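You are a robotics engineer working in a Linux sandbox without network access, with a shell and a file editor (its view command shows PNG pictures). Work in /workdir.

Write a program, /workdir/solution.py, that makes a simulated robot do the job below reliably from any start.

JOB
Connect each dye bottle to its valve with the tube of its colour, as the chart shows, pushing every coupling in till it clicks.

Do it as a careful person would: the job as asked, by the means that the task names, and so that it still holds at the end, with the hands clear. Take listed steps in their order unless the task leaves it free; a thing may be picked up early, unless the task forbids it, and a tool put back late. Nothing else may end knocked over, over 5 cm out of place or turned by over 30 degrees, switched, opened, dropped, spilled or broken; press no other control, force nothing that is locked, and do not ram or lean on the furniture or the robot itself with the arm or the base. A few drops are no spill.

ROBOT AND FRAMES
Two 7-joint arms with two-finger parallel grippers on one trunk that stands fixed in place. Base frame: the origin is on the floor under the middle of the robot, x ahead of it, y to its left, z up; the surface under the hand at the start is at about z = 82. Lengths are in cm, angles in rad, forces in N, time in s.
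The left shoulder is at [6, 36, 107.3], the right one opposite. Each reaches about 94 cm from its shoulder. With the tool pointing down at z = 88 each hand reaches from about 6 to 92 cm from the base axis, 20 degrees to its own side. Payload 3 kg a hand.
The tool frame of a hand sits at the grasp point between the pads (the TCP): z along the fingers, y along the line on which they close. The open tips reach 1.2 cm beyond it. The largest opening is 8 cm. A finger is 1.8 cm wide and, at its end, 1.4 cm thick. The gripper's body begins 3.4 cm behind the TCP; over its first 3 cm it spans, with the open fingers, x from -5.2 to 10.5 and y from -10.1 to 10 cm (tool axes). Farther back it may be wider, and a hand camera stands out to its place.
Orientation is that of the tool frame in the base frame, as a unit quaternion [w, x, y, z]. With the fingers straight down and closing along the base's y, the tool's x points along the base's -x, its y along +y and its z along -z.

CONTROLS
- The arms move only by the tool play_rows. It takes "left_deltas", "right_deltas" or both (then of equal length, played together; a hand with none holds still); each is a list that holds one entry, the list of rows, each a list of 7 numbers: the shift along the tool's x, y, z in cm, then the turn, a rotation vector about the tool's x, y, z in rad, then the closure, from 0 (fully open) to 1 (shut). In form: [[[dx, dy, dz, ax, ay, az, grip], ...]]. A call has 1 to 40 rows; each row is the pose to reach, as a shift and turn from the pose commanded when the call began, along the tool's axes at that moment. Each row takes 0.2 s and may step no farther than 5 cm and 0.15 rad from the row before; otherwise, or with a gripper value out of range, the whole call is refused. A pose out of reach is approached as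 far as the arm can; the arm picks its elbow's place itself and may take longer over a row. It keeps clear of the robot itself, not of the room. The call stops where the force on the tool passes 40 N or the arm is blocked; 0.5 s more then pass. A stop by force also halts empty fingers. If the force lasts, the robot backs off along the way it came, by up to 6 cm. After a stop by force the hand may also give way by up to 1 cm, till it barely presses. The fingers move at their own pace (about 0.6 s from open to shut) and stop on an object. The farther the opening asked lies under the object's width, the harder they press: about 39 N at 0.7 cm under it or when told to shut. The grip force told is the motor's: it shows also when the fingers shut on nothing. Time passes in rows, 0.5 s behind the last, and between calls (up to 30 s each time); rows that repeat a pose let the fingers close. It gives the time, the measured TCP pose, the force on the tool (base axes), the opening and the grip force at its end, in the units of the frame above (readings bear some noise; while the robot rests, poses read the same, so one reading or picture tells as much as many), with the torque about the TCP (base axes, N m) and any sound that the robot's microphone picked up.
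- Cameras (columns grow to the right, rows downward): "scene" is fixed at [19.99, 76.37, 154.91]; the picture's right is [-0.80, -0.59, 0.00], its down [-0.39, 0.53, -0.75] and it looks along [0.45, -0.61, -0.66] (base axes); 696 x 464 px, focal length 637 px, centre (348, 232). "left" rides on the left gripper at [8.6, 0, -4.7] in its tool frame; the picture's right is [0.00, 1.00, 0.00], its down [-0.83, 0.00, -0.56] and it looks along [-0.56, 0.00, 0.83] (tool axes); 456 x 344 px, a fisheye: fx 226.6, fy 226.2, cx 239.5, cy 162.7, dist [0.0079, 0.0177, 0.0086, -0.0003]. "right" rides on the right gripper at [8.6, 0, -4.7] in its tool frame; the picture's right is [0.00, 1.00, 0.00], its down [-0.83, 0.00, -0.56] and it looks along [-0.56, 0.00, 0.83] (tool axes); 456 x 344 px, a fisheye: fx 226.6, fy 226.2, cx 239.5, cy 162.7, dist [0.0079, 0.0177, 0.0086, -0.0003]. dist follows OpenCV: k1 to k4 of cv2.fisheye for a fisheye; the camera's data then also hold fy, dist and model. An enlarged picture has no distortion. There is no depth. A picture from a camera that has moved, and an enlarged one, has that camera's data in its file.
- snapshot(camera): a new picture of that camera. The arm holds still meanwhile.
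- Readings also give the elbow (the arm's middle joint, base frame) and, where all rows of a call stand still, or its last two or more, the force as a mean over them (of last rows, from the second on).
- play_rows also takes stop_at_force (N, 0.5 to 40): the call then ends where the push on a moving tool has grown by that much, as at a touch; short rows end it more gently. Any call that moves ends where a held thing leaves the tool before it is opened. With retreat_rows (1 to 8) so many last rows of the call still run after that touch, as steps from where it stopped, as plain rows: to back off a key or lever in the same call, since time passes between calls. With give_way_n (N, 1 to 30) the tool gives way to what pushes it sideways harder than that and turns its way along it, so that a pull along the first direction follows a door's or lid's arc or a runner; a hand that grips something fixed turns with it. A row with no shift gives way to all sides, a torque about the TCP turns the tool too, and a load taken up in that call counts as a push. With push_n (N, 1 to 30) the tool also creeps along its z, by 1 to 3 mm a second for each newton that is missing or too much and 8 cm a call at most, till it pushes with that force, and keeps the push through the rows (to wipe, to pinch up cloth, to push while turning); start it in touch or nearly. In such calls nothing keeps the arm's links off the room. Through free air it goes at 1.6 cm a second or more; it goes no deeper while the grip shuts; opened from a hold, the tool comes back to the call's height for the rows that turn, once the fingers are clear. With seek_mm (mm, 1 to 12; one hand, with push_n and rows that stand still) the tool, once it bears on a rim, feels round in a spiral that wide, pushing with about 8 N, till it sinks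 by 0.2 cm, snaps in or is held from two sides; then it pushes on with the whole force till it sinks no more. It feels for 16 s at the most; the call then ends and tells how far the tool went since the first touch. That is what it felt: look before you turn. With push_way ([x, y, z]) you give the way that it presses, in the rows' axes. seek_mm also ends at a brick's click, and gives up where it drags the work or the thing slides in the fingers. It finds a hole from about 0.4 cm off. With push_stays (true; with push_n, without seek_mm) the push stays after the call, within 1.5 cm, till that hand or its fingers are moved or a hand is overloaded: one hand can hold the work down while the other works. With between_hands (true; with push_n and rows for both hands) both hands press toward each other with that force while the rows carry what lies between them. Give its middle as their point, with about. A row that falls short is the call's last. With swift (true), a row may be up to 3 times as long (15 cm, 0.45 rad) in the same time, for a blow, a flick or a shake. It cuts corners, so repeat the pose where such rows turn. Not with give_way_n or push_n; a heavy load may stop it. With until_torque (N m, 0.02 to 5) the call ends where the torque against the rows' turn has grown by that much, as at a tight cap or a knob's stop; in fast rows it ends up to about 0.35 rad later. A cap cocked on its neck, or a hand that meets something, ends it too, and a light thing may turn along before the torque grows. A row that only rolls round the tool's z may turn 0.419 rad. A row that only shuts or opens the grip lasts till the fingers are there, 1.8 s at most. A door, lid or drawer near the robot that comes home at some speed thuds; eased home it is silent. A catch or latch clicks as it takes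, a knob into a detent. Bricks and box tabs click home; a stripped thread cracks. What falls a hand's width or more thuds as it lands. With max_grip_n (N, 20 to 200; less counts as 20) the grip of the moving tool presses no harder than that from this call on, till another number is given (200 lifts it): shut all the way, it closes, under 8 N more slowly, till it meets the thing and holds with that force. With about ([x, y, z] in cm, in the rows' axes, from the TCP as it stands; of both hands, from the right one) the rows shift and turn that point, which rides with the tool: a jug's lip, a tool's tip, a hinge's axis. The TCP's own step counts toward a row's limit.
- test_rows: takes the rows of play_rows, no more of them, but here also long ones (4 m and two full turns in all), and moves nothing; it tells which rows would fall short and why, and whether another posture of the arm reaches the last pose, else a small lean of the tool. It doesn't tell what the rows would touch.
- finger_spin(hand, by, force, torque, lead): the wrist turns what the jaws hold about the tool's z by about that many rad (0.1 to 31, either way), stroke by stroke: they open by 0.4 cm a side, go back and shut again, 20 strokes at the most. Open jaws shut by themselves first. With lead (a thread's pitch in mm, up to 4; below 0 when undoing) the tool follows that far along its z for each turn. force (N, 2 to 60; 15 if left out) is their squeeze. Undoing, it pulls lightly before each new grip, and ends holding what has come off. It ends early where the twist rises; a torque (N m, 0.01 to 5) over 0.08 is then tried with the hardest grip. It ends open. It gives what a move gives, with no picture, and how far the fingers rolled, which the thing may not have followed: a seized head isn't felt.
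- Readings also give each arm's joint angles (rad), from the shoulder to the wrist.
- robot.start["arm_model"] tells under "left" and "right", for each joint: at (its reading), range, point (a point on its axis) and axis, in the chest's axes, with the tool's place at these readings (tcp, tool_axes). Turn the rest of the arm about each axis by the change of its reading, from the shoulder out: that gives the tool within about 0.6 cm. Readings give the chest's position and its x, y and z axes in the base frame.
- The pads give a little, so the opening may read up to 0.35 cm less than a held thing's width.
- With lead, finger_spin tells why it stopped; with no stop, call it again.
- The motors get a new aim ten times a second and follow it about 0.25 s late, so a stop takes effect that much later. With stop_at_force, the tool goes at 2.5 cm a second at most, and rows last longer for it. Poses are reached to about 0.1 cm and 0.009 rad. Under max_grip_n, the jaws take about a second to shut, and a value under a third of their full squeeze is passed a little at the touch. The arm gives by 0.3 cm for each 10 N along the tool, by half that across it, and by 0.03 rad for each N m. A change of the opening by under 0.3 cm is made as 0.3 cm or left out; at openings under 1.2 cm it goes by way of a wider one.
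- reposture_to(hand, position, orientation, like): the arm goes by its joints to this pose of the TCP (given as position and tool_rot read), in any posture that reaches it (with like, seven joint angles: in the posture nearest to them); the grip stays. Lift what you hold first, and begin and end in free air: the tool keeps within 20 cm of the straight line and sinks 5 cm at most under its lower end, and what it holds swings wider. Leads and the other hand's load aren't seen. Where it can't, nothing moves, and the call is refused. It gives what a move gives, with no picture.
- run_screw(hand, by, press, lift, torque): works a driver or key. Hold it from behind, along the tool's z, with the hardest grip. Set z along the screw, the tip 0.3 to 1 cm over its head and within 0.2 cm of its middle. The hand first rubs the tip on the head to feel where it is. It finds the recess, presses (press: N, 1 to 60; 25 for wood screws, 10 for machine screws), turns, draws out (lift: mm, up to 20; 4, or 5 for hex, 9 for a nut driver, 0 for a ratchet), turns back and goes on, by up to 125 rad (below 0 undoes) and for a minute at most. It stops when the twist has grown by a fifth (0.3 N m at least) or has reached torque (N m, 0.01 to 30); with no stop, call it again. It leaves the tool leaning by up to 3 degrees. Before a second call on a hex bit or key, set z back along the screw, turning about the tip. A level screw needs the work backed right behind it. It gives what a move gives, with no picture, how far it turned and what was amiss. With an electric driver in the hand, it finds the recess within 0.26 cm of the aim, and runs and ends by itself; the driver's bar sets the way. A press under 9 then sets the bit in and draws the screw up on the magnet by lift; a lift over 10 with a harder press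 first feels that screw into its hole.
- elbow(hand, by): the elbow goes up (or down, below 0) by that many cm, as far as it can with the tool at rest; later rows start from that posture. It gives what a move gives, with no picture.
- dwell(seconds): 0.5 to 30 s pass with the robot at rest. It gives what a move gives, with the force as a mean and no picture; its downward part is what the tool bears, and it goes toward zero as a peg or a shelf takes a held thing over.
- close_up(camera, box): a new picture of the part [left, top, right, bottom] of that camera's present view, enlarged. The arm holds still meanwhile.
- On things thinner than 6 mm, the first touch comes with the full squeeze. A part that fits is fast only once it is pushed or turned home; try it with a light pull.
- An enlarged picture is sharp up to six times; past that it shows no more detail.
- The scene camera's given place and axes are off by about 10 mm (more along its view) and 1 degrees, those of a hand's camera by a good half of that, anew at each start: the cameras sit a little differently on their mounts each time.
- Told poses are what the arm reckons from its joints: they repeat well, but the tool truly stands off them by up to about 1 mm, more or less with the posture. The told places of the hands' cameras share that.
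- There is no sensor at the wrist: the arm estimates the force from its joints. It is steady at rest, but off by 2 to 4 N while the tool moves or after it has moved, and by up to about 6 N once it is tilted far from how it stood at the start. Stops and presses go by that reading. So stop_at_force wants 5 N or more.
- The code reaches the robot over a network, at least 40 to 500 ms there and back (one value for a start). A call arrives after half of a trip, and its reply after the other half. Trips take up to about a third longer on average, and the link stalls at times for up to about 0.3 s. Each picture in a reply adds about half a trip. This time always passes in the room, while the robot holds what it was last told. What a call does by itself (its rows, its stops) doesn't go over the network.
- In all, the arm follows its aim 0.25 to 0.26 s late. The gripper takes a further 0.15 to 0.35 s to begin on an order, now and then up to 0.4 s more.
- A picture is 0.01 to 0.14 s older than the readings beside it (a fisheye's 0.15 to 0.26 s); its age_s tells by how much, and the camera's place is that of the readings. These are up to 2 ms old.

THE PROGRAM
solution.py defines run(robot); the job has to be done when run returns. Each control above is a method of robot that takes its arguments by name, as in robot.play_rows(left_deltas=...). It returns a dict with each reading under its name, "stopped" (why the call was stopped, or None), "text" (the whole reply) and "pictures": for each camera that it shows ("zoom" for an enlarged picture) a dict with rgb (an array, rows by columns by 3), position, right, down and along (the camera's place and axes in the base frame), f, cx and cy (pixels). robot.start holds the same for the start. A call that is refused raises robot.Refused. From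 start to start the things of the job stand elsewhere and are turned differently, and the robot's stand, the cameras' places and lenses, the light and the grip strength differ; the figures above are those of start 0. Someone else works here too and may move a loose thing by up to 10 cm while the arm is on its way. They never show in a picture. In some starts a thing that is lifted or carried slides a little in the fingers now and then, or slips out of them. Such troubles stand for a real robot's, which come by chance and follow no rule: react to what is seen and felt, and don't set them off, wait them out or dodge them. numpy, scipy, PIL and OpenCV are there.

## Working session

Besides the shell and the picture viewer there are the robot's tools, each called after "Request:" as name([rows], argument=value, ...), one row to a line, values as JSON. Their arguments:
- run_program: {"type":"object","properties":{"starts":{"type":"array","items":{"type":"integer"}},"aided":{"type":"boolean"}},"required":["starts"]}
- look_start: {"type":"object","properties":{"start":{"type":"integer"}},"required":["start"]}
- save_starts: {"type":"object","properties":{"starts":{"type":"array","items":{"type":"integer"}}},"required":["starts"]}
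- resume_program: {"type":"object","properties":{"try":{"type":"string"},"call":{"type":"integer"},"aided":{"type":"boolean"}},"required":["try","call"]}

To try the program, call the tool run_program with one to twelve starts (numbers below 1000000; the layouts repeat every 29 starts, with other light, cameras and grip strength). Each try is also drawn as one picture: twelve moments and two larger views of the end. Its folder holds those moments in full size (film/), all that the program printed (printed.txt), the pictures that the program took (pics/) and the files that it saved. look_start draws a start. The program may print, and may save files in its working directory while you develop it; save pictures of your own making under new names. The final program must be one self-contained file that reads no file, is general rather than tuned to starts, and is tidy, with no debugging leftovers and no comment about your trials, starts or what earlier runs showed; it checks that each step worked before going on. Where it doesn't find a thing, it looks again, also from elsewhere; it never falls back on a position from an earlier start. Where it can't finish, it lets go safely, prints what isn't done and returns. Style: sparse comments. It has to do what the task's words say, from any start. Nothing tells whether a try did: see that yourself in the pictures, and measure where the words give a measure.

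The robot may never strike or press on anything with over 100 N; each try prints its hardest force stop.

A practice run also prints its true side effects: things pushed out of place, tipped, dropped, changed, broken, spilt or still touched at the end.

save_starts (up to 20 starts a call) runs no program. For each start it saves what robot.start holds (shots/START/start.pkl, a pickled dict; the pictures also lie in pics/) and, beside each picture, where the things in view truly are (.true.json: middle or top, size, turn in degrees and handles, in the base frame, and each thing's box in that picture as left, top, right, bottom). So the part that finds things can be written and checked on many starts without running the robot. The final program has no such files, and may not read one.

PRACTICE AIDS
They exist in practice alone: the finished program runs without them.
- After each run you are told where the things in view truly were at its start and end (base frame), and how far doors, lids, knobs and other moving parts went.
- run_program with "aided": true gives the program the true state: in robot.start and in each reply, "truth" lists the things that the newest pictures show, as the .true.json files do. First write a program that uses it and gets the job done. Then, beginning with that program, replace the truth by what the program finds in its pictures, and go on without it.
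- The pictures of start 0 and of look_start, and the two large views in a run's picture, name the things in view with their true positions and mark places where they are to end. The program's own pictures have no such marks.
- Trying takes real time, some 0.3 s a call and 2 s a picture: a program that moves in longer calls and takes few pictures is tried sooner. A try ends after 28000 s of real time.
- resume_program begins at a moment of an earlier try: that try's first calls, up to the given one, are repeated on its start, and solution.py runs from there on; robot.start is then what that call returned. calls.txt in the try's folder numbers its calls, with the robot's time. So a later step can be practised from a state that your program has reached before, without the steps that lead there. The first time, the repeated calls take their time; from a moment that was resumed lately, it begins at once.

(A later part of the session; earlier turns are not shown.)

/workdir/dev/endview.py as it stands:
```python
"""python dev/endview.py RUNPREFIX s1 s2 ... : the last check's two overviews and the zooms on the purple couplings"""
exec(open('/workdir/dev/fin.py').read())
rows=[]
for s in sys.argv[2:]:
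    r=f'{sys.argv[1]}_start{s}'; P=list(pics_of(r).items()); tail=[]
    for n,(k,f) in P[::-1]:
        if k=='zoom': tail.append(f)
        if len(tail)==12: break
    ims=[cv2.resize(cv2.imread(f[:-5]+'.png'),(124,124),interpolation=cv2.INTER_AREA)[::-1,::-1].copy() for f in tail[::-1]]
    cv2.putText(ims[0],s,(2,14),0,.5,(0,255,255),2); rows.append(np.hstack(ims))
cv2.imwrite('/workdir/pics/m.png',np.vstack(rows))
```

Request:
run_program(starts=[136,137,138,139,140,141,142,143,144,145,146,147])

```text
start 136: the program ran to its end; ended at 1514 s after 675 calls; force stops 1, the hardest at 40 N; side effects: none; picture: runs/041_start136/film.png
truly, at the start (base frame, cm): red tube middle [69.2, -37.8, 82.8]; red coupling middle [79.1, -34.0, 83.2], turned -80.0 degrees; red coupling middle [79.8, -37.9, 83.2], turned -80.0 degrees; yellow tube middle [61.4, 18.8, 82.8]; yellow coupling middle [71.9, 20.6, 83.2], turned -91.0 degrees; yellow coupling middle [71.8, 16.6, 83.2], turned -91.0 degrees; blue tube middle [61.7, 34.9, 82.8]; blue coupling middle [72.3, 36.6, 83.2], turned -91.0 degrees; blue coupling middle [72.2, 32.6, 83.2], turned -91.0 degrees; green tube middle [70.5, -45.7, 82.8]; green coupling middle [80.5, -41.9, 83.2], turned -80.0 degrees; green coupling middle [81.2, -45.8, 83.2], turned -80.0 degrees; orange tube middle [61.6, 26.8, 82.8]; orange coupling middle [72.1, 28.6, 83.2], turned -91.0 degrees; orange coupling middle [72.0, 24.6, 83.2], turned -91.0 degrees; purple tube middle [67.8, -30.0, 82.8]
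truly, at the end (base frame, cm): red tube middle [64.9, 6.6, 87.0]; red coupling middle [68.3, -0.9, 84.6], turned -91.0 degrees; red coupling middle [76.7, 7.4, 90.8], turned -90.0 degrees; yellow tube middle [66.2, 2.1, 85.4]; yellow coupling middle [68.4, 7.5, 84.6], turned -90.0 degrees; yellow coupling middle [76.7, 3.3, 90.8], turned -91.0 degrees; blue tube middle [64.7, -1.7, 87.2]; blue coupling middle [68.3, -9.3, 84.6], turned -91.0 degrees; blue coupling middle [76.6, -1.0, 90.8], turned -90.0 degrees; green tube middle [64.2, -4.1, 85.1]; green coupling middle [68.4, 3.3, 84.6], turned -90.0 degrees; green coupling middle [76.6, -5.2, 90.8], turned -90.0 degrees; orange tube middle [64.2, -14.4, 89.1]; orange coupling middle [68.2, -13.5, 84.6], turned -90.0 degrees; orange coupling middle [76.6, -9.4, 90.8], turned -90.0 degrees; purple tube middle [64.4, -13.0, 85.3]
Trying again: the blue tube is not in the fingers as it should be

start 137: the program ran to its end; ended at 1436 s after 645 calls; force stops 0; side effects: none; picture: runs/041_start137/film.png
truly, at the start (base frame, cm): red tube middle [56.3, -33.9, 82.8]; red coupling middle [66.4, -37.4, 83.2], turned -120.0 degrees; red coupling middle [64.4, -40.9, 83.2], turned -120.0 degrees; yellow tube middle [47.2, 16.2, 82.8]; yellow coupling middle [57.7, 18.1, 83.2], turned -91.0 degrees; yellow coupling middle [57.6, 14.1, 83.2], turned -91.0 degrees; blue tube middle [47.4, 32.3, 82.8]; blue coupling middle [58.0, 34.1, 83.2], turned -91.0 degrees; blue coupling middle [57.9, 30.1, 83.2], turned -91.0 degrees; green tube middle [52.3, -40.8, 82.8]; green coupling middle [62.4, -44.4, 83.2], turned -120.0 degrees; green coupling middle [60.4, -47.8, 83.2], turned -120.0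 degrees; orange tube middle [47.3, 24.2, 82.8]; orange coupling middle [57.8, 26.1, 83.2], turned -91.0 degrees; orange coupling middle [57.8, 22.1, 83.2], turned -91.0 degrees; purple tube middle [60.3, -27.0, 82.8]
truly, at the end (base frame, cm): red tube middle [49.8, 6.6, 86.9]; red coupling middle [53.2, -0.9, 84.6], turned -90.0 degrees; red coupling middle [61.5, 7.5, 90.8], turned -90.0 degrees; yellow tube middle [50.2, 1.6, 84.7]; yellow coupling middle [53.2, 7.4, 84.6], turned -90.0 degrees; yellow coupling middle [61.5, 3.3, 90.8], turned -90.0 degrees; blue tube middle [49.5, -1.8, 87.1]; blue coupling middle [53.2, -9.3, 84.6], turned -90.0 degrees; blue coupling middle [61.5, -0.9, 90.8], turned -90.0 degrees; green tube middle [49.8, -3.4, 84.6]; green coupling middle [53.2, 3.2, 84.6], turned -90.0 degrees; green coupling middle [61.5, -5.1, 90.8], turned -90.0 degrees; orange tube middle [49.2, -14.6, 88.9]; orange coupling middle [53.2, -13.6, 84.6], turned -90.0 degrees; orange coupling middle [61.5, -9.3, 90.8], turned -90.0 degrees; purple tube middle [50.5, -13.0, 85.7]
Trying again: the sockets are not where the unit seemed to be

start 138: the program ran to its end; ended at 1274 s after 620 calls; force stops 0; side effects: none; picture: runs/041_start138/film.png
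truly, at the start (base frame, cm): red tube middle [57.2, -37.9, 82.8]; red coupling middle [67.8, -36.9, 83.2], turned -95.0 degrees; red coupling middle [67.5, -40.9, 83.2], turned -95.0 degrees; yellow tube middle [48.1, 11.4, 82.8]; yellow coupling middle [58.5, 13.5, 83.2], turned -90.0 degrees; yellow coupling middle [58.5, 9.5, 83.2], turned -90.0 degrees; blue tube middle [48.0, 27.5, 82.8]; blue coupling middle [58.5, 29.5, 83.2], turned -90.0 degrees; blue coupling middle [58.5, 25.5, 83.2], turned -90.0 degrees; green tube middle [56.4, -45.9, 82.8]; green coupling middle [67.1, -44.9, 83.2], turned -95.0 degrees; green coupling middle [66.7, -48.8, 83.2], turned -95.0 degrees; orange tube middle [48.1, 19.4, 82.8]; orange coupling middle [58.5, 21.5, 83.2], turned -90.0 degrees; orange coupling middle [58.5, 17.5, 83.2], turned -90.0 degrees; purple tube middle [58.0, -30.0, 82.8]
truly, at the end (base frame, cm): red tube middle [49.8, 1.5, 87.0]; red coupling middle [53.3, -6.0, 84.6], turned -89.0 degrees; red coupling middle [61.5, 2.6, 90.8], turned -89.0 degrees; yellow tube middle [50.3, -3.5, 84.7]; yellow coupling middle [53.2, 2.4, 84.6], turned -89.0 degrees; yellow coupling middle [61.6, -1.6, 90.8], turned -89.0 degrees; blue tube middle [50.0, -6.7, 86.8]; blue coupling middle [53.5, -14.4, 84.6], turned -89.0 degrees; blue coupling middle [61.7, -5.8, 90.8], turned -89.0 degrees; green tube middle [49.9, -8.5, 84.6]; green coupling middle [53.3, -1.8, 84.6], turned -89.0 degrees; green coupling middle [61.7, -10.0, 90.8], turned -89.0 degrees; orange tube middle [49.7, -19.8, 88.8]; orange coupling middle [53.6, -18.6, 84.6], turned -89.0 degrees; orange coupling middle [61.8, -14.2, 90.8], turned -89.0 degrees; purple tube middle [51.5, -18.1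, 85.2]

start 139: the program ran to its end; ended at 1424 s after 654 calls; force stops 2, the hardest at 40 N; side effects: none; picture: runs/041_start139/film.png
truly, at the start (base frame, cm): red tube middle [49.7, -38.8, 82.8]; red coupling middle [59.8, -35.5, 83.2], turned -83.0 degrees; red coupling middle [60.3, -39.5, 83.2], turned -83.0 degrees; yellow tube middle [48.1, 11.4, 82.8]; yellow coupling middle [58.6, 13.5, 83.2], turned -90.0 degrees; yellow coupling middle [58.6, 9.5, 83.2], turned -90.0 degrees; blue tube middle [48.0, 27.5, 82.8]; blue coupling middle [58.6, 29.5, 83.2], turned -90.0 degrees; blue coupling middle [58.6, 25.5, 83.2], turned -90.0 degrees; green tube middle [50.5, -46.7, 82.8]; green coupling middle [60.7, -43.5, 83.2], turned -83.0 degrees; green coupling middle [61.2, -47.4, 83.2], turned -83.0 degrees; orange tube middle [48.1, 19.4, 82.8]; orange coupling middle [58.6, 21.5, 83.2], turned -90.0 degrees; orange coupling middle [58.6, 17.5, 83.2], turned -90.0 degrees; purple tube middle [48.7, -30.8, 82.8]
truly, at the end (base frame, cm): red tube middle [50.0, 1.3, 86.9]; red coupling middle [53.6, -6.1, 84.6], turned -88.0 degrees; red coupling middle [61.5, 2.6, 90.8], turned -88.0 degrees; yellow tube middle [50.3, -3.5, 84.8]; yellow coupling middle [53.2, 2.3, 84.6], turned -88.0 degrees; yellow coupling middle [61.7, -1.6, 90.8], turned -88.0 degrees; blue tube middle [50.0, -7.1, 87.0]; blue coupling middle [53.9, -14.5, 84.6], turned -88.0 degrees; blue coupling middle [61.9, -5.8, 90.8], turned -87.0 degrees; green tube middle [50.4, -10.5, 85.4]; green coupling middle [53.4, -1.9, 84.6], turned -88.0 degrees; green coupling middle [62.1, -10.0, 90.8], turned -88.0 degrees; orange tube middle [49.9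, -19.4, 89.3]; orange coupling middle [54.1, -18.7, 84.6], turned -88.0 degrees; orange coupling middle [62.2, -14.2, 90.8], turned -88.0 degrees; purple tube middle [50.7, -17.0, 84.6]

start 140: the program ran to its end; ended at 1327 s after 630 calls; force stops 1, the hardest at 40 N; side effects: none; picture: runs/041_start140/film.png
truly, at the start (base frame, cm): red tube middle [55.7, -35.5, 82.8]; red coupling middle [66.2, -33.6, 83.2], turned -91.0 degrees; red coupling middle [66.1, -37.6, 83.2], turned -91.0 degrees; yellow tube middle [47.0, 12.7, 82.8]; yellow coupling middle [57.5, 14.6, 83.2], turned -91.0 degrees; yellow coupling middle [57.4, 10.6, 83.2], turned -91.0 degrees; blue tube middle [47.1, 28.7, 82.8]; blue coupling middle [57.7, 30.6, 83.2], turned -91.0 degrees; blue coupling middle [57.6, 26.6, 83.2], turned -91.0 degrees; green tube middle [55.5, -43.5, 82.8]; green coupling middle [66.0, -41.6, 83.2], turned -91.0 degrees; green coupling middle [66.0, -45.6, 83.2], turned -91.0 degrees; orange tube middle [47.1, 20.7, 82.8]; orange coupling middle [57.6, 22.6, 83.2], turned -91.0 degrees; orange coupling middle [57.5, 18.6, 83.2], turned -91.0 degrees; purple tube middle [55.8, -27.5, 82.8]
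truly, at the end (base frame, cm): red tube middle [50.0, 1.4, 87.0]; red coupling middle [53.5, -6.0, 84.6], turned -89.0 degrees; red coupling middle [61.7, 2.5, 90.8], turned -89.0 degrees; yellow tube middle [51.3, -3.2, 85.2]; yellow coupling middle [53.4, 2.3, 84.6], turned -89.0 degrees; yellow coupling middle [61.8, -1.7, 90.8], turned -90.0 degrees; blue tube middle [50.0, -6.8, 86.9]; blue coupling middle [53.6, -14.4, 84.6], turned -89.0 degrees; blue coupling middle [61.8, -5.9, 90.8], turned -89.0 degrees; green tube middle [50.1, -8.6, 84.6]; green coupling middle [53.5, -1.9, 84.6], turned -89.0 degrees; green coupling middle [61.9, -10.1, 90.8], turned -89.0 degrees; orange tube middle [49.5, -19.4, 89.2]; orange coupling middle [53.7, -18.7, 84.6], turned -89.0 degrees; orange coupling middle [61.9, -14.4, 90.8], turned -89.0 degrees; purple tube middle [52.5, -17.5, 85.0]

start 141: the program ran to its end; ended at 1405 s after 714 calls; force stops 0; side effects: none; picture: runs/041_start141/film.png
truly, at the start (base frame, cm): red tube middle [59.3, -36.5, 82.8]; red coupling middle [69.8, -35.0, 83.2], turned -93.0 degrees; red coupling middle [69.6, -39.0, 83.2], turned -93.0 degrees; yellow tube middle [53.1, 16.4, 82.8]; yellow coupling middle [63.6, 18.5, 83.2], turned -90.0 degrees; yellow coupling middle [63.6, 14.5, 83.2], turned -90.0 degrees; blue tube middle [53.0, 32.5, 82.8]; blue coupling middle [63.6, 34.5, 83.2], turned -90.0 degrees; blue coupling middle [63.6, 30.5, 83.2], turned -90.0 degrees; green tube middle [58.8, -44.5, 82.8]; green coupling middle [69.4, -43.0, 83.2], turned -93.0 degrees; green coupling middle [69.2, -47.0, 83.2], turned -93.0 degrees; orange tube middle [53.1, 24.4, 82.8]; orange coupling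 middle [63.6, 26.5, 83.2], turned -90.0 degrees; orange coupling middle [63.6, 22.5, 83.2], turned -90.0 degrees; purple tube middle [59.7, -28.5, 82.8]
truly, at the end (base frame, cm): red tube middle [55.3, 6.7, 86.8]; red coupling middle [58.5, -1.0, 84.6], turned -91.0 degrees; red coupling middle [66.8, 7.4, 90.8], turned -90.0 degrees; yellow tube middle [56.6, 2.6, 85.8]; yellow coupling middle [58.5, 7.4, 84.6], turned -90.0 degrees; yellow coupling middle [66.8, 3.2, 90.8], turned -90.0 degrees; blue tube middle [54.8, -1.6, 87.3]; blue coupling middle [58.3, -9.3, 84.6], turned -91.0 degrees; blue coupling middle [66.8, -1.0, 90.8], turned -90.0 degrees; green tube middle [56.4, -5.1, 86.8]; green coupling middle [58.5, 3.2, 84.6], turned -90.0 degrees; green coupling middle [66.7, -5.2, 90.8], turned -90.0 degrees; orange tube middle [55.1, -15.4, 87.5]; orange coupling middle [58.4, -13.6, 84.6], turned -90.0 degrees; orange coupling middle [66.7, -9.4, 90.8], turned -90.0 degrees; purple tube middle [56.8, -13.3, 85.6]
Trying again: the fingers don't get down to the purple tube
Trying again: the purple coupling is not as it seemed

start 142: the program ran to its end; ended at 1597 s after 690 calls; force stops 0; side effects: none; picture: runs/041_start142/film.png
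truly, at the start (base frame, cm): red tube middle [57.3, -44.5, 82.8]; red coupling middle [66.2, -38.7, 83.2], turned -68.0 degrees; red coupling middle [67.7, -42.4, 83.2], turned -68.0 degrees; yellow tube middle [46.8, 7.0, 82.8]; yellow coupling middle [57.4, 8.6, 83.2], turned -93.0 degrees; yellow coupling middle [57.2, 4.6, 83.2], turned -93.0 degrees; blue tube middle [47.5, 23.1, 82.8]; blue coupling middle [58.1, 24.6, 83.2], turned -93.0 degrees; blue coupling middle [57.9, 20.6, 83.2], turned -93.0 degrees; green tube middle [60.3, -51.9, 82.8]; green coupling middle [69.2, -46.1, 83.2], turned -68.0 degrees; green coupling middle [70.7, -49.8, 83.2], turned -68.0 degrees; orange tube middle [47.2, 15.0, 82.8]; orange coupling middle [57.7, 16.6, 83.2], turned -93.0 degrees; orange coupling middle [57.5, 12.6, 83.2], turned -93.0 degrees; purple tube middle [54.2, -37.2, 82.8]
truly, at the end (base frame, cm): red tube middle [49.9, -3.5, 87.0]; red coupling middle [53.4, -11.1, 84.6], turned -89.0 degrees; red coupling middle [61.6, -2.5, 90.8], turned -89.0 degrees; yellow tube middle [50.4, -8.6, 84.8]; yellow coupling middle [53.3, -2.7, 84.6], turned -89.0 degrees; yellow coupling middle [61.6, -6.7, 90.8], turned -89.0 degrees; blue tube middle [50.0, -11.8, 86.8]; blue coupling middle [53.5, -19.4, 84.6], turned -90.0 degrees; blue coupling middle [61.7, -10.9, 90.8], turned -89.0 degrees; green tube middle [49.9, -13.5, 84.6]; green coupling middle [53.3, -6.9, 84.6], turned -89.0 degrees; green coupling middle [61.8, -15.1, 90.8], turned -89.0 degrees; orange tube middle [50.2, -25.6, 88.5]; orange coupling middle [53.6, -23.7, 84.6], turned -89.0 degrees; orange coupling middle [61.8, -19.3, 90.8], turned -89.0 degrees; purple tube middle [49.4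, -22.7, 85.4]
Trying again: the fingers don't get down to the orange tube

start 143: the program ran to its end; ended at 1345 s after 662 calls; force stops 0; side effects: none; picture: runs/041_start143/film.png
truly, at the start (base frame, cm): red tube middle [71.5, -33.9, 82.8]; red coupling middle [82.0, -32.1, 83.2], turned -92.0 degrees; red coupling middle [81.9, -36.1, 83.2], turned -92.0 degrees; yellow tube middle [61.6, 17.4, 82.8]; yellow coupling middle [72.1, 19.2, 83.2], turned -91.0 degrees; yellow coupling middle [72.0, 15.2, 83.2], turned -91.0 degrees; blue tube middle [61.9, 33.5, 82.8]; blue coupling middle [72.4, 35.2, 83.2], turned -91.0 degrees; blue coupling middle [72.4, 31.2, 83.2], turned -91.0 degrees; green tube middle [71.2, -41.9, 82.8]; green coupling middle [81.8, -40.1, 83.2], turned -92.0 degrees; green coupling middle [81.7, -44.1, 83.2], turned -92.0 degrees; orange tube middle [61.8, 25.4, 82.8]; orange coupling middle [72.3, 27.2, 83.2], turned -91.0 degrees; orange coupling middle [72.2, 23.2, 83.2], turned -91.0 degrees; purple tube middle [71.7, -25.9, 82.8]
truly, at the end (base frame, cm): red tube middle [63.7, 6.0, 86.9]; red coupling middle [67.3, -1.5, 84.6], turned -89.0 degrees; red coupling middle [75.3, 7.1, 90.8], turned -88.0 degrees; yellow tube middle [64.1, 1.1, 84.7]; yellow coupling middle [67.0, 6.9, 84.6], turned -88.0 degrees; yellow coupling middle [75.4, 2.9, 90.8], turned -88.0 degrees; blue tube middle [63.8, -2.3, 86.9]; blue coupling middle [67.5, -9.9, 84.6], turned -89.0 degrees; blue coupling middle [75.6, -1.3, 90.8], turned -88.0 degrees; green tube middle [63.9, -4.0, 84.6]; green coupling middle [67.2, 2.7, 84.6], turned -88.0 degrees; green coupling middle [75.7, -5.4, 90.8], turned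 -88.0 degrees; orange tube middle [63.8, -15.3, 88.9]; orange coupling middle [67.6, -14.1, 84.6], turned -89.0 degrees; orange coupling middle [75.8, -9.6, 90.8], turned -89.0 degrees; purple tube middle [65.3, -13.6, 85.3]

start 144: the program ran to its end; ended at 1351 s after 674 calls; force stops 1, the hardest at 40 N; side effects: none; picture: runs/041_start144/film.png
truly, at the start (base frame, cm): red tube middle [53.0, -30.4, 82.8]; red coupling middle [63.7, -30.6, 83.2], turned -102.0 degrees; red coupling middle [62.9, -34.5, 83.2], turned -102.0 degrees; yellow tube middle [48.1, 21.4, 82.8]; yellow coupling middle [58.6, 23.5, 83.2], turned -90.0 degrees; yellow coupling middle [58.6, 19.5, 83.2], turned -90.0 degrees; blue tube middle [48.1, 37.5, 82.8]; blue coupling middle [58.6, 39.5, 83.2], turned -90.0 degrees; blue coupling middle [58.6, 35.5, 83.2], turned -90.0 degrees; green tube middle [51.4, -38.3, 82.8]; green coupling middle [62.1, -38.4, 83.2], turned -102.0 degrees; green coupling middle [61.2, -42.3, 83.2], turned -102.0 degrees; orange tube middle [48.1, 29.4, 82.8]; orange coupling middle [58.6, 31.5, 83.2], turned -90.0 degrees; orange coupling middle [58.6, 27.5, 83.2], turned -90.0 degrees; purple tube middle [54.6, -22.6, 82.8]
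truly, at the end (base frame, cm): red tube middle [49.7, 11.6, 87.2]; red coupling middle [53.2, 4.1, 84.6], turned -91.0 degrees; red coupling middle [61.7, 12.5, 90.8], turned -91.0 degrees; yellow tube middle [50.4, 6.7, 84.7]; yellow coupling middle [53.3, 12.5, 84.6], turned -90.0 degrees; yellow coupling middle [61.6, 8.3, 90.8], turned -91.0 degrees; blue tube middle [49.4, 3.3, 87.3]; blue coupling middle [53.2, -4.3, 84.6], turned -91.0 degrees; blue coupling middle [61.6, 4.1, 90.8], turned -91.0 degrees; green tube middle [50.0, 1.7, 84.6]; green coupling middle [53.3, 8.3, 84.6], turned -90.0 degrees; green coupling middle [61.6, -0.1, 90.8], turned -91.0 degrees; orange tube middle [50.1, -10.5, 87.2]; orange coupling middle [53.2, -8.5, 84.6], turned -91.0 degrees; orange coupling middle [61.5, -4.3, 90.8], turned -90.0 degrees; purple tube middle [49.7, -8.2, 85.4]
Trying again: the orange coupling has tilted in the fingers

start 145: the program ran to its end; ended at 1357 s after 659 calls; force stops 1, the hardest at 40 N; side effects: none; picture: runs/041_start145/film.png
truly, at the start (base frame, cm): red tube middle [65.5, -28.7, 82.8]; red coupling middle [75.4, -32.5, 83.2], turned -122.0 degrees; red coupling middle [73.4, -35.9, 83.2], turned -122.0 degrees; yellow tube middle [53.1, 21.4, 82.8]; yellow coupling middle [63.6, 23.5, 83.2], turned -90.0 degrees; yellow coupling middle [63.6, 19.5, 83.2], turned -90.0 degrees; blue tube middle [53.1, 37.5, 82.8]; blue coupling middle [63.6, 39.5, 83.2], turned -90.0 degrees; blue coupling middle [63.6, 35.5, 83.2], turned -90.0 degrees; green tube middle [61.3, -35.5, 82.8]; green coupling middle [71.3, -39.3, 83.2], turned -122.0 degrees; green coupling middle [69.2, -42.7, 83.2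], turned -122.0 degrees; orange tube middle [53.1, 29.4, 82.8]; orange coupling middle [63.6, 31.5, 83.2], turned -90.0 degrees; orange coupling middle [63.6, 27.5, 83.2], turned -90.0 degrees; purple tube middle [69.6, -21.9, 82.8]
truly, at the end (base frame, cm): red tube middle [55.1, 11.7, 86.9]; red coupling middle [58.3, 4.1, 84.6], turned -91.0 degrees; red coupling middle [66.7, 12.5, 90.8], turned -90.0 degrees; yellow tube middle [55.4, 6.6, 84.7]; yellow coupling middle [58.4, 12.5, 84.6], turned -90.0 degrees; yellow coupling middle [66.6, 8.3, 90.8], turned -90.0 degrees; blue tube middle [54.6, 3.3, 87.2]; blue coupling middle [58.3, -4.3, 84.6], turned -91.0 degrees; blue coupling middle [66.6, 4.1, 90.8], turned -90.0 degrees; green tube middle [55.0, 1.6, 84.6]; green coupling middle [58.3, 8.3, 84.6], turned -90.0 degrees; green coupling middle [66.6, -0.1, 90.8], turned -90.0 degrees; orange tube middle [54.2, -9.2, 89.2]; orange coupling middle [58.3, -8.5, 84.6], turned -90.0 degrees; orange coupling middle [66.6, -4.3, 90.8], turned -90.0 degrees; purple tube middle [54.2, -7.8, 85.3]
Trying again: the green tube is not in the fingers as it should be

start 146: the program ran to its end; ended at 1555 s after 748 calls; force stops 0; side effects: none; picture: runs/041_start146/film.png
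truly, at the start (base frame, cm): red tube middle [56.3, -35.9, 82.8]; red coupling middle [66.8, -34.0, 83.2], turned -91.0 degrees; red coupling middle [66.8, -38.0, 83.2], turned -90.0 degrees; yellow tube middle [53.1, 16.4, 82.8]; yellow coupling middle [63.6, 18.5, 83.2], turned -90.0 degrees; yellow coupling middle [63.6, 14.5, 83.2], turned -90.0 degrees; blue tube middle [53.0, 32.5, 82.8]; blue coupling middle [63.6, 34.5, 83.2], turned -90.0 degrees; blue coupling middle [63.6, 30.5, 83.2], turned -90.0 degrees; green tube middle [56.2, -43.9, 82.8]; green coupling middle [66.7, -42.0, 83.2], turned -91.0 degrees; green coupling middle [66.7, -46.0, 83.2], turned -90.0 degrees; orange tube middle [53.1, 24.4, 82.8]; orange coupling middle [63.6, 26.5, 83.2], turned -90.0 degrees; orange coupling middle [63.6, 22.5, 83.2], turned -90.0 degrees; purple tube middle [56.4, -28.0, 82.8]
truly, at the end (base frame, cm): red tube middle [55.1, 6.7, 86.9]; red coupling middle [58.3, -0.9, 84.6], turned -90.0 degrees; red coupling middle [66.6, 7.5, 90.8], turned -90.0 degrees; yellow tube middle [55.5, 1.6, 84.7]; yellow coupling middle [58.3, 7.5, 84.6], turned -90.0 degrees; yellow coupling middle [66.6, 3.3, 90.8], turned -90.0 degrees; blue tube middle [54.7, -1.6, 87.0]; blue coupling middle [58.3, -9.3, 84.6], turned -90.0 degrees; blue coupling middle [66.6, -0.9, 90.8], turned -90.0 degrees; green tube middle [54.2, -4.0, 85.1]; green coupling middle [58.3, 3.3, 84.6], turned -90.0 degrees; green coupling middle [66.6, -5.1, 90.8], turned -90.0 degrees; orange tube middle [54.8, -15.4, 88.3]; orange coupling middle [58.3, -13.5, 84.6], turned -90.0 degrees; orange coupling middle [66.6, -9.3, 90.8], turned -90.0 degrees; purple tube middle [54.2, -12.6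, 85.2]
Trying again: the fingers don't get down to the blue tube
Trying again: the fingers don't get down to the orange tube

start 147: the program ran to its end; ended at 1387 s after 631 calls; force stops 0; side effects: none; picture: runs/041_start147/film.png
truly, at the start (base frame, cm): red tube middle [61.1, -38.6, 82.8]; red coupling middle [71.5, -36.0, 83.2], turned -87.0 degrees; red coupling middle [71.6, -40.0, 83.2], turned -87.0 degrees; yellow tube middle [56.5, 11.9, 82.8]; yellow coupling middle [67.1, 13.2, 83.2], turned -94.0 degrees; yellow coupling middle [66.8, 9.2, 83.2], turned -94.0 degrees; blue tube middle [57.5, 27.9, 82.8]; blue coupling middle [68.1, 29.2, 83.2], turned -94.0 degrees; blue coupling middle [67.9, 25.2, 83.2], turned -94.0 degrees; green tube middle [61.5, -46.6, 82.8]; green coupling middle [71.8, -44.0, 83.2], turned -87.0 degrees; green coupling middle [72.0, -48.0, 83.2], turned -87.0 degrees; orange tube middle [57.0, 19.9, 82.8]; orange coupling middle [67.6, 21.2, 83.2], turned -94.0 degrees; orange coupling middle [67.3, 17.2, 83.2], turned -94.0 degrees; purple tube middle [60.7, -30.6, 82.8]
truly, at the end (base frame, cm): red tube middle [61.9, 1.0, 86.9]; red coupling middle [65.2, -6.5, 84.6], turned -90.0 degrees; red coupling middle [73.5, 1.8, 90.8], turned -90.0 degrees; yellow tube middle [62.2, -3.9, 84.8]; yellow coupling middle [65.2, 1.8, 84.6], turned -90.0 degrees; yellow coupling middle [73.5, -2.4, 90.8], turned -90.0 degrees; blue tube middle [61.8, -7.2, 86.9]; blue coupling middle [65.1, -14.9, 84.6], turned -91.0 degrees; blue coupling middle [73.5, -6.6, 90.8], turned -90.0 degrees; green tube middle [63.1, -10.9, 86.4]; green coupling middle [65.2, -2.4, 84.6], turned -90.0 degrees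; green coupling middle [73.5, -10.8, 90.8], turned -90.0 degrees; orange tube middle [61.3, -20.3, 88.8]; orange coupling middle [65.2, -19.1, 84.6], turned -90.0 degrees; orange coupling middle [73.5, -15.0, 90.8], turned -90.0 degrees; purple tube middle [61.0, -18.4, 85.5]
```

```bash
cd /workdir && python dev/endview.py 041 136 137 138 139 140 141 142 143 144 145 146 147; grep -h -B2 -A1 "passed its limit" runs/036_start*/log.txt | cut -c1-190 | head -40
```

```text
#590 p102 t1308 pressed [0.44, -0.01, 0.03] [-8.3, -2.8, 3.6] orange [56.99, -13.3, 84.78] TRUE ([57.6, -13.4, 84.6], -1.0, 0)
#591 p102 t1310 push 21 False [] [0.19, -0.02, 0.03] [-19.9, -3.4, 4.9] orange [57.18, -13.32, 84.81] TRUE ([57.8, -13.4, 84.6], -1.0, 0)
#592 p102 t1312    reply r heard: snap stopped in row 7 (left hand): the force on the tool passed its limit at 40 N (the readings are from after the stop)
#592 p102 t1312 push 23 True ['snap'] [0.81, -0.05, -0.01] [-4.2, -1.8, 1.4] orange [57.8, -13.36, 84.77] TRUE ([58.4, -13.4, 84.6], -1.0, 0)
--
#608 p105 t1348 near orange [48.09, -27.51, 82.92] [0.55, -0.84, -0.01] 0.68 TRUE ([48.2, -28.1, 82.7], -57.0, 0)
#611 p105 t1354 touch right 0 0.0 [-0.99, 0.37, 0.0] 2.92 [0.05, 0.01, 0.41] [-1.532, -0.445, 1.963, 2.697, 0.176, 0.223, 1.297]
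#614 p105 t1359    reply r stopped in row 7 (right hand): the force on the tool passed its limit at 40 N (the readings are from after the stop)
#614 p105 t1359 touch right 0 0.0 [-0.99, 0.37, 0.0] 2.92 [-0.0, 0.08, -0.15] [-1.566, -0.454, 2.002, 2.693, 0.185, 0.213, 1.295]
--
#285 p54 t566 ADVANCE red 6 right 0 0.9 TRUE ([53.3, -11.0, 84.6], 0.0, 0) ([41.9, -26.2, 82.7], -60.0, 0)
#288 p55 t572 near red [41.57, -25.68, 82.96] [0.5, -0.87, -0.02] 0.9 TRUE ([41.9, -26.2, 82.7], -60.0, 0)
#291 p55 t577    reply r stopped in row 8 (right hand): the force on the tool passed its limit at 40 N (the readings are from after the stop)
#291 p55 t577 touch right 0 0.0 [-1.05, 0.36, 0.0] 2.92 [0.01, 0.0, -0.24] [-1.316, -0.262, 1.742, 2.827, -0.422, 0.257, 1.892]
--
#414 p74 t829 pressed [0.57, 0.01, -0.02] [-11.5, 0.0, -0.7] purple [60.1, -23.6, 91.65]
#415 p74 t830 push 21 False [] [0.15, 0.04, 0.02] [-19.1, -1.0, -0.9] purple [60.25, -23.56, 91.67]
#416 p74 t832    reply r heard: snap stopped in row 6 (left hand): the force on the tool passed its limit at 40 N (the readings are from after the stop)
#416 p74 t832 push 23 True ['snap'] [0.71, 0.02, 0.09] [-6.0, 0.0, -0.3] purple [60.81, -23.57, 91.74]
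--
#601 p104 t1221 near orange [42.68, -40.65, 82.98] [0.51, -0.86, -0.02] 0.96 TRUE ([43.0, -41.2, 82.7], -60.0, 0)
#604 p104 t1227 touch right 0 0.0 [-1.03, 0.36, 0.0] 2.92 [-0.01, 0.0, -0.23] [1.121, 0.129, -1.295, 2.812, -1.223, 0.159, 2.068]
#605 p104 t1228    reply r stopped in row 3 (right hand): the force on the tool passed its limit at 40 N (the readings are from after the stop)
#605 p104 t1228 width 1.3
--
#621 p107 t1264 pressed [0.5, 0.0, 0.03] [-9.3, -1.7, -2.4] orange [60.14, -19.38, 91.7] TRUE ([61.4, -19.3, 90.9], 1.0, 1)
#622 p107 t1266 push 21 False [] [0.39, 0.0, 0.02] [-13.2, -1.7, -0.7] orange [60.53, -19.37, 91.72] TRUE ([61.8, -19.3, 90.9], 1.0, 2)
#623 p107 t1267    reply r heard: snap stopped in row 6 (left hand): the force on the tool passed its limit at 40 N (the readings are from after the stop)
#623 p107 t1267 push 23 True ['snap'] [0.79, 0.01, 0.07] [1.2, 2.1, -1.9] orange [60.93, -19.35, 91.77] TRUE ([62.1, -19.3, 90.9], 1.0, 3)
--
#564 p101 t1159 near orange [59.65, -25.25, 82.97] [0.98, -0.21, -0.01] 1.0 TRUE ([60.3, -25.4, 82.7], -13.0, 0)
#567 p101 t1164 touch right 0 0.0 [-0.22, 0.24, 0.0] 2.92 [0.07, 0.01, -0.21] [0.162, 0.363, 0.003, 2.365, -0.447, 0.209, 0.812]
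#568 p101 t1165    reply r stopped in row 1 (right hand): the force on the tool passed its limit at 40 N (the readings are from after the stop)
#568 p101 t1165 width 1.32
--
#475 p83 t1000 ADVANCE blue 8 left 0 0.52 TRUE ([53.1, -4.3, 84.6], -1.0, -1) ([42.8, -19.3, 82.7], -51.0, 0)
#478 p84 t1006 near blue [42.61, -18.98, 82.97] [0.63, -0.78, -0.0] 0.92 TRUE ([42.8, -19.3, 82.7], -51.0, 0)
#481 p84 t1011    reply l stopped in row 9 (left hand): the force on the tool passed its limit at 40 N (the readings are from after the stop)
#481 p84 t1011 touch left 0 0.0 [-0.89, 0.38, 0.0] 2.92 [-0.02, 0.03, -0.28] [0.557, 0.632, 0.37, 2.0, -0.885, 0.243, 0.766]
--
```

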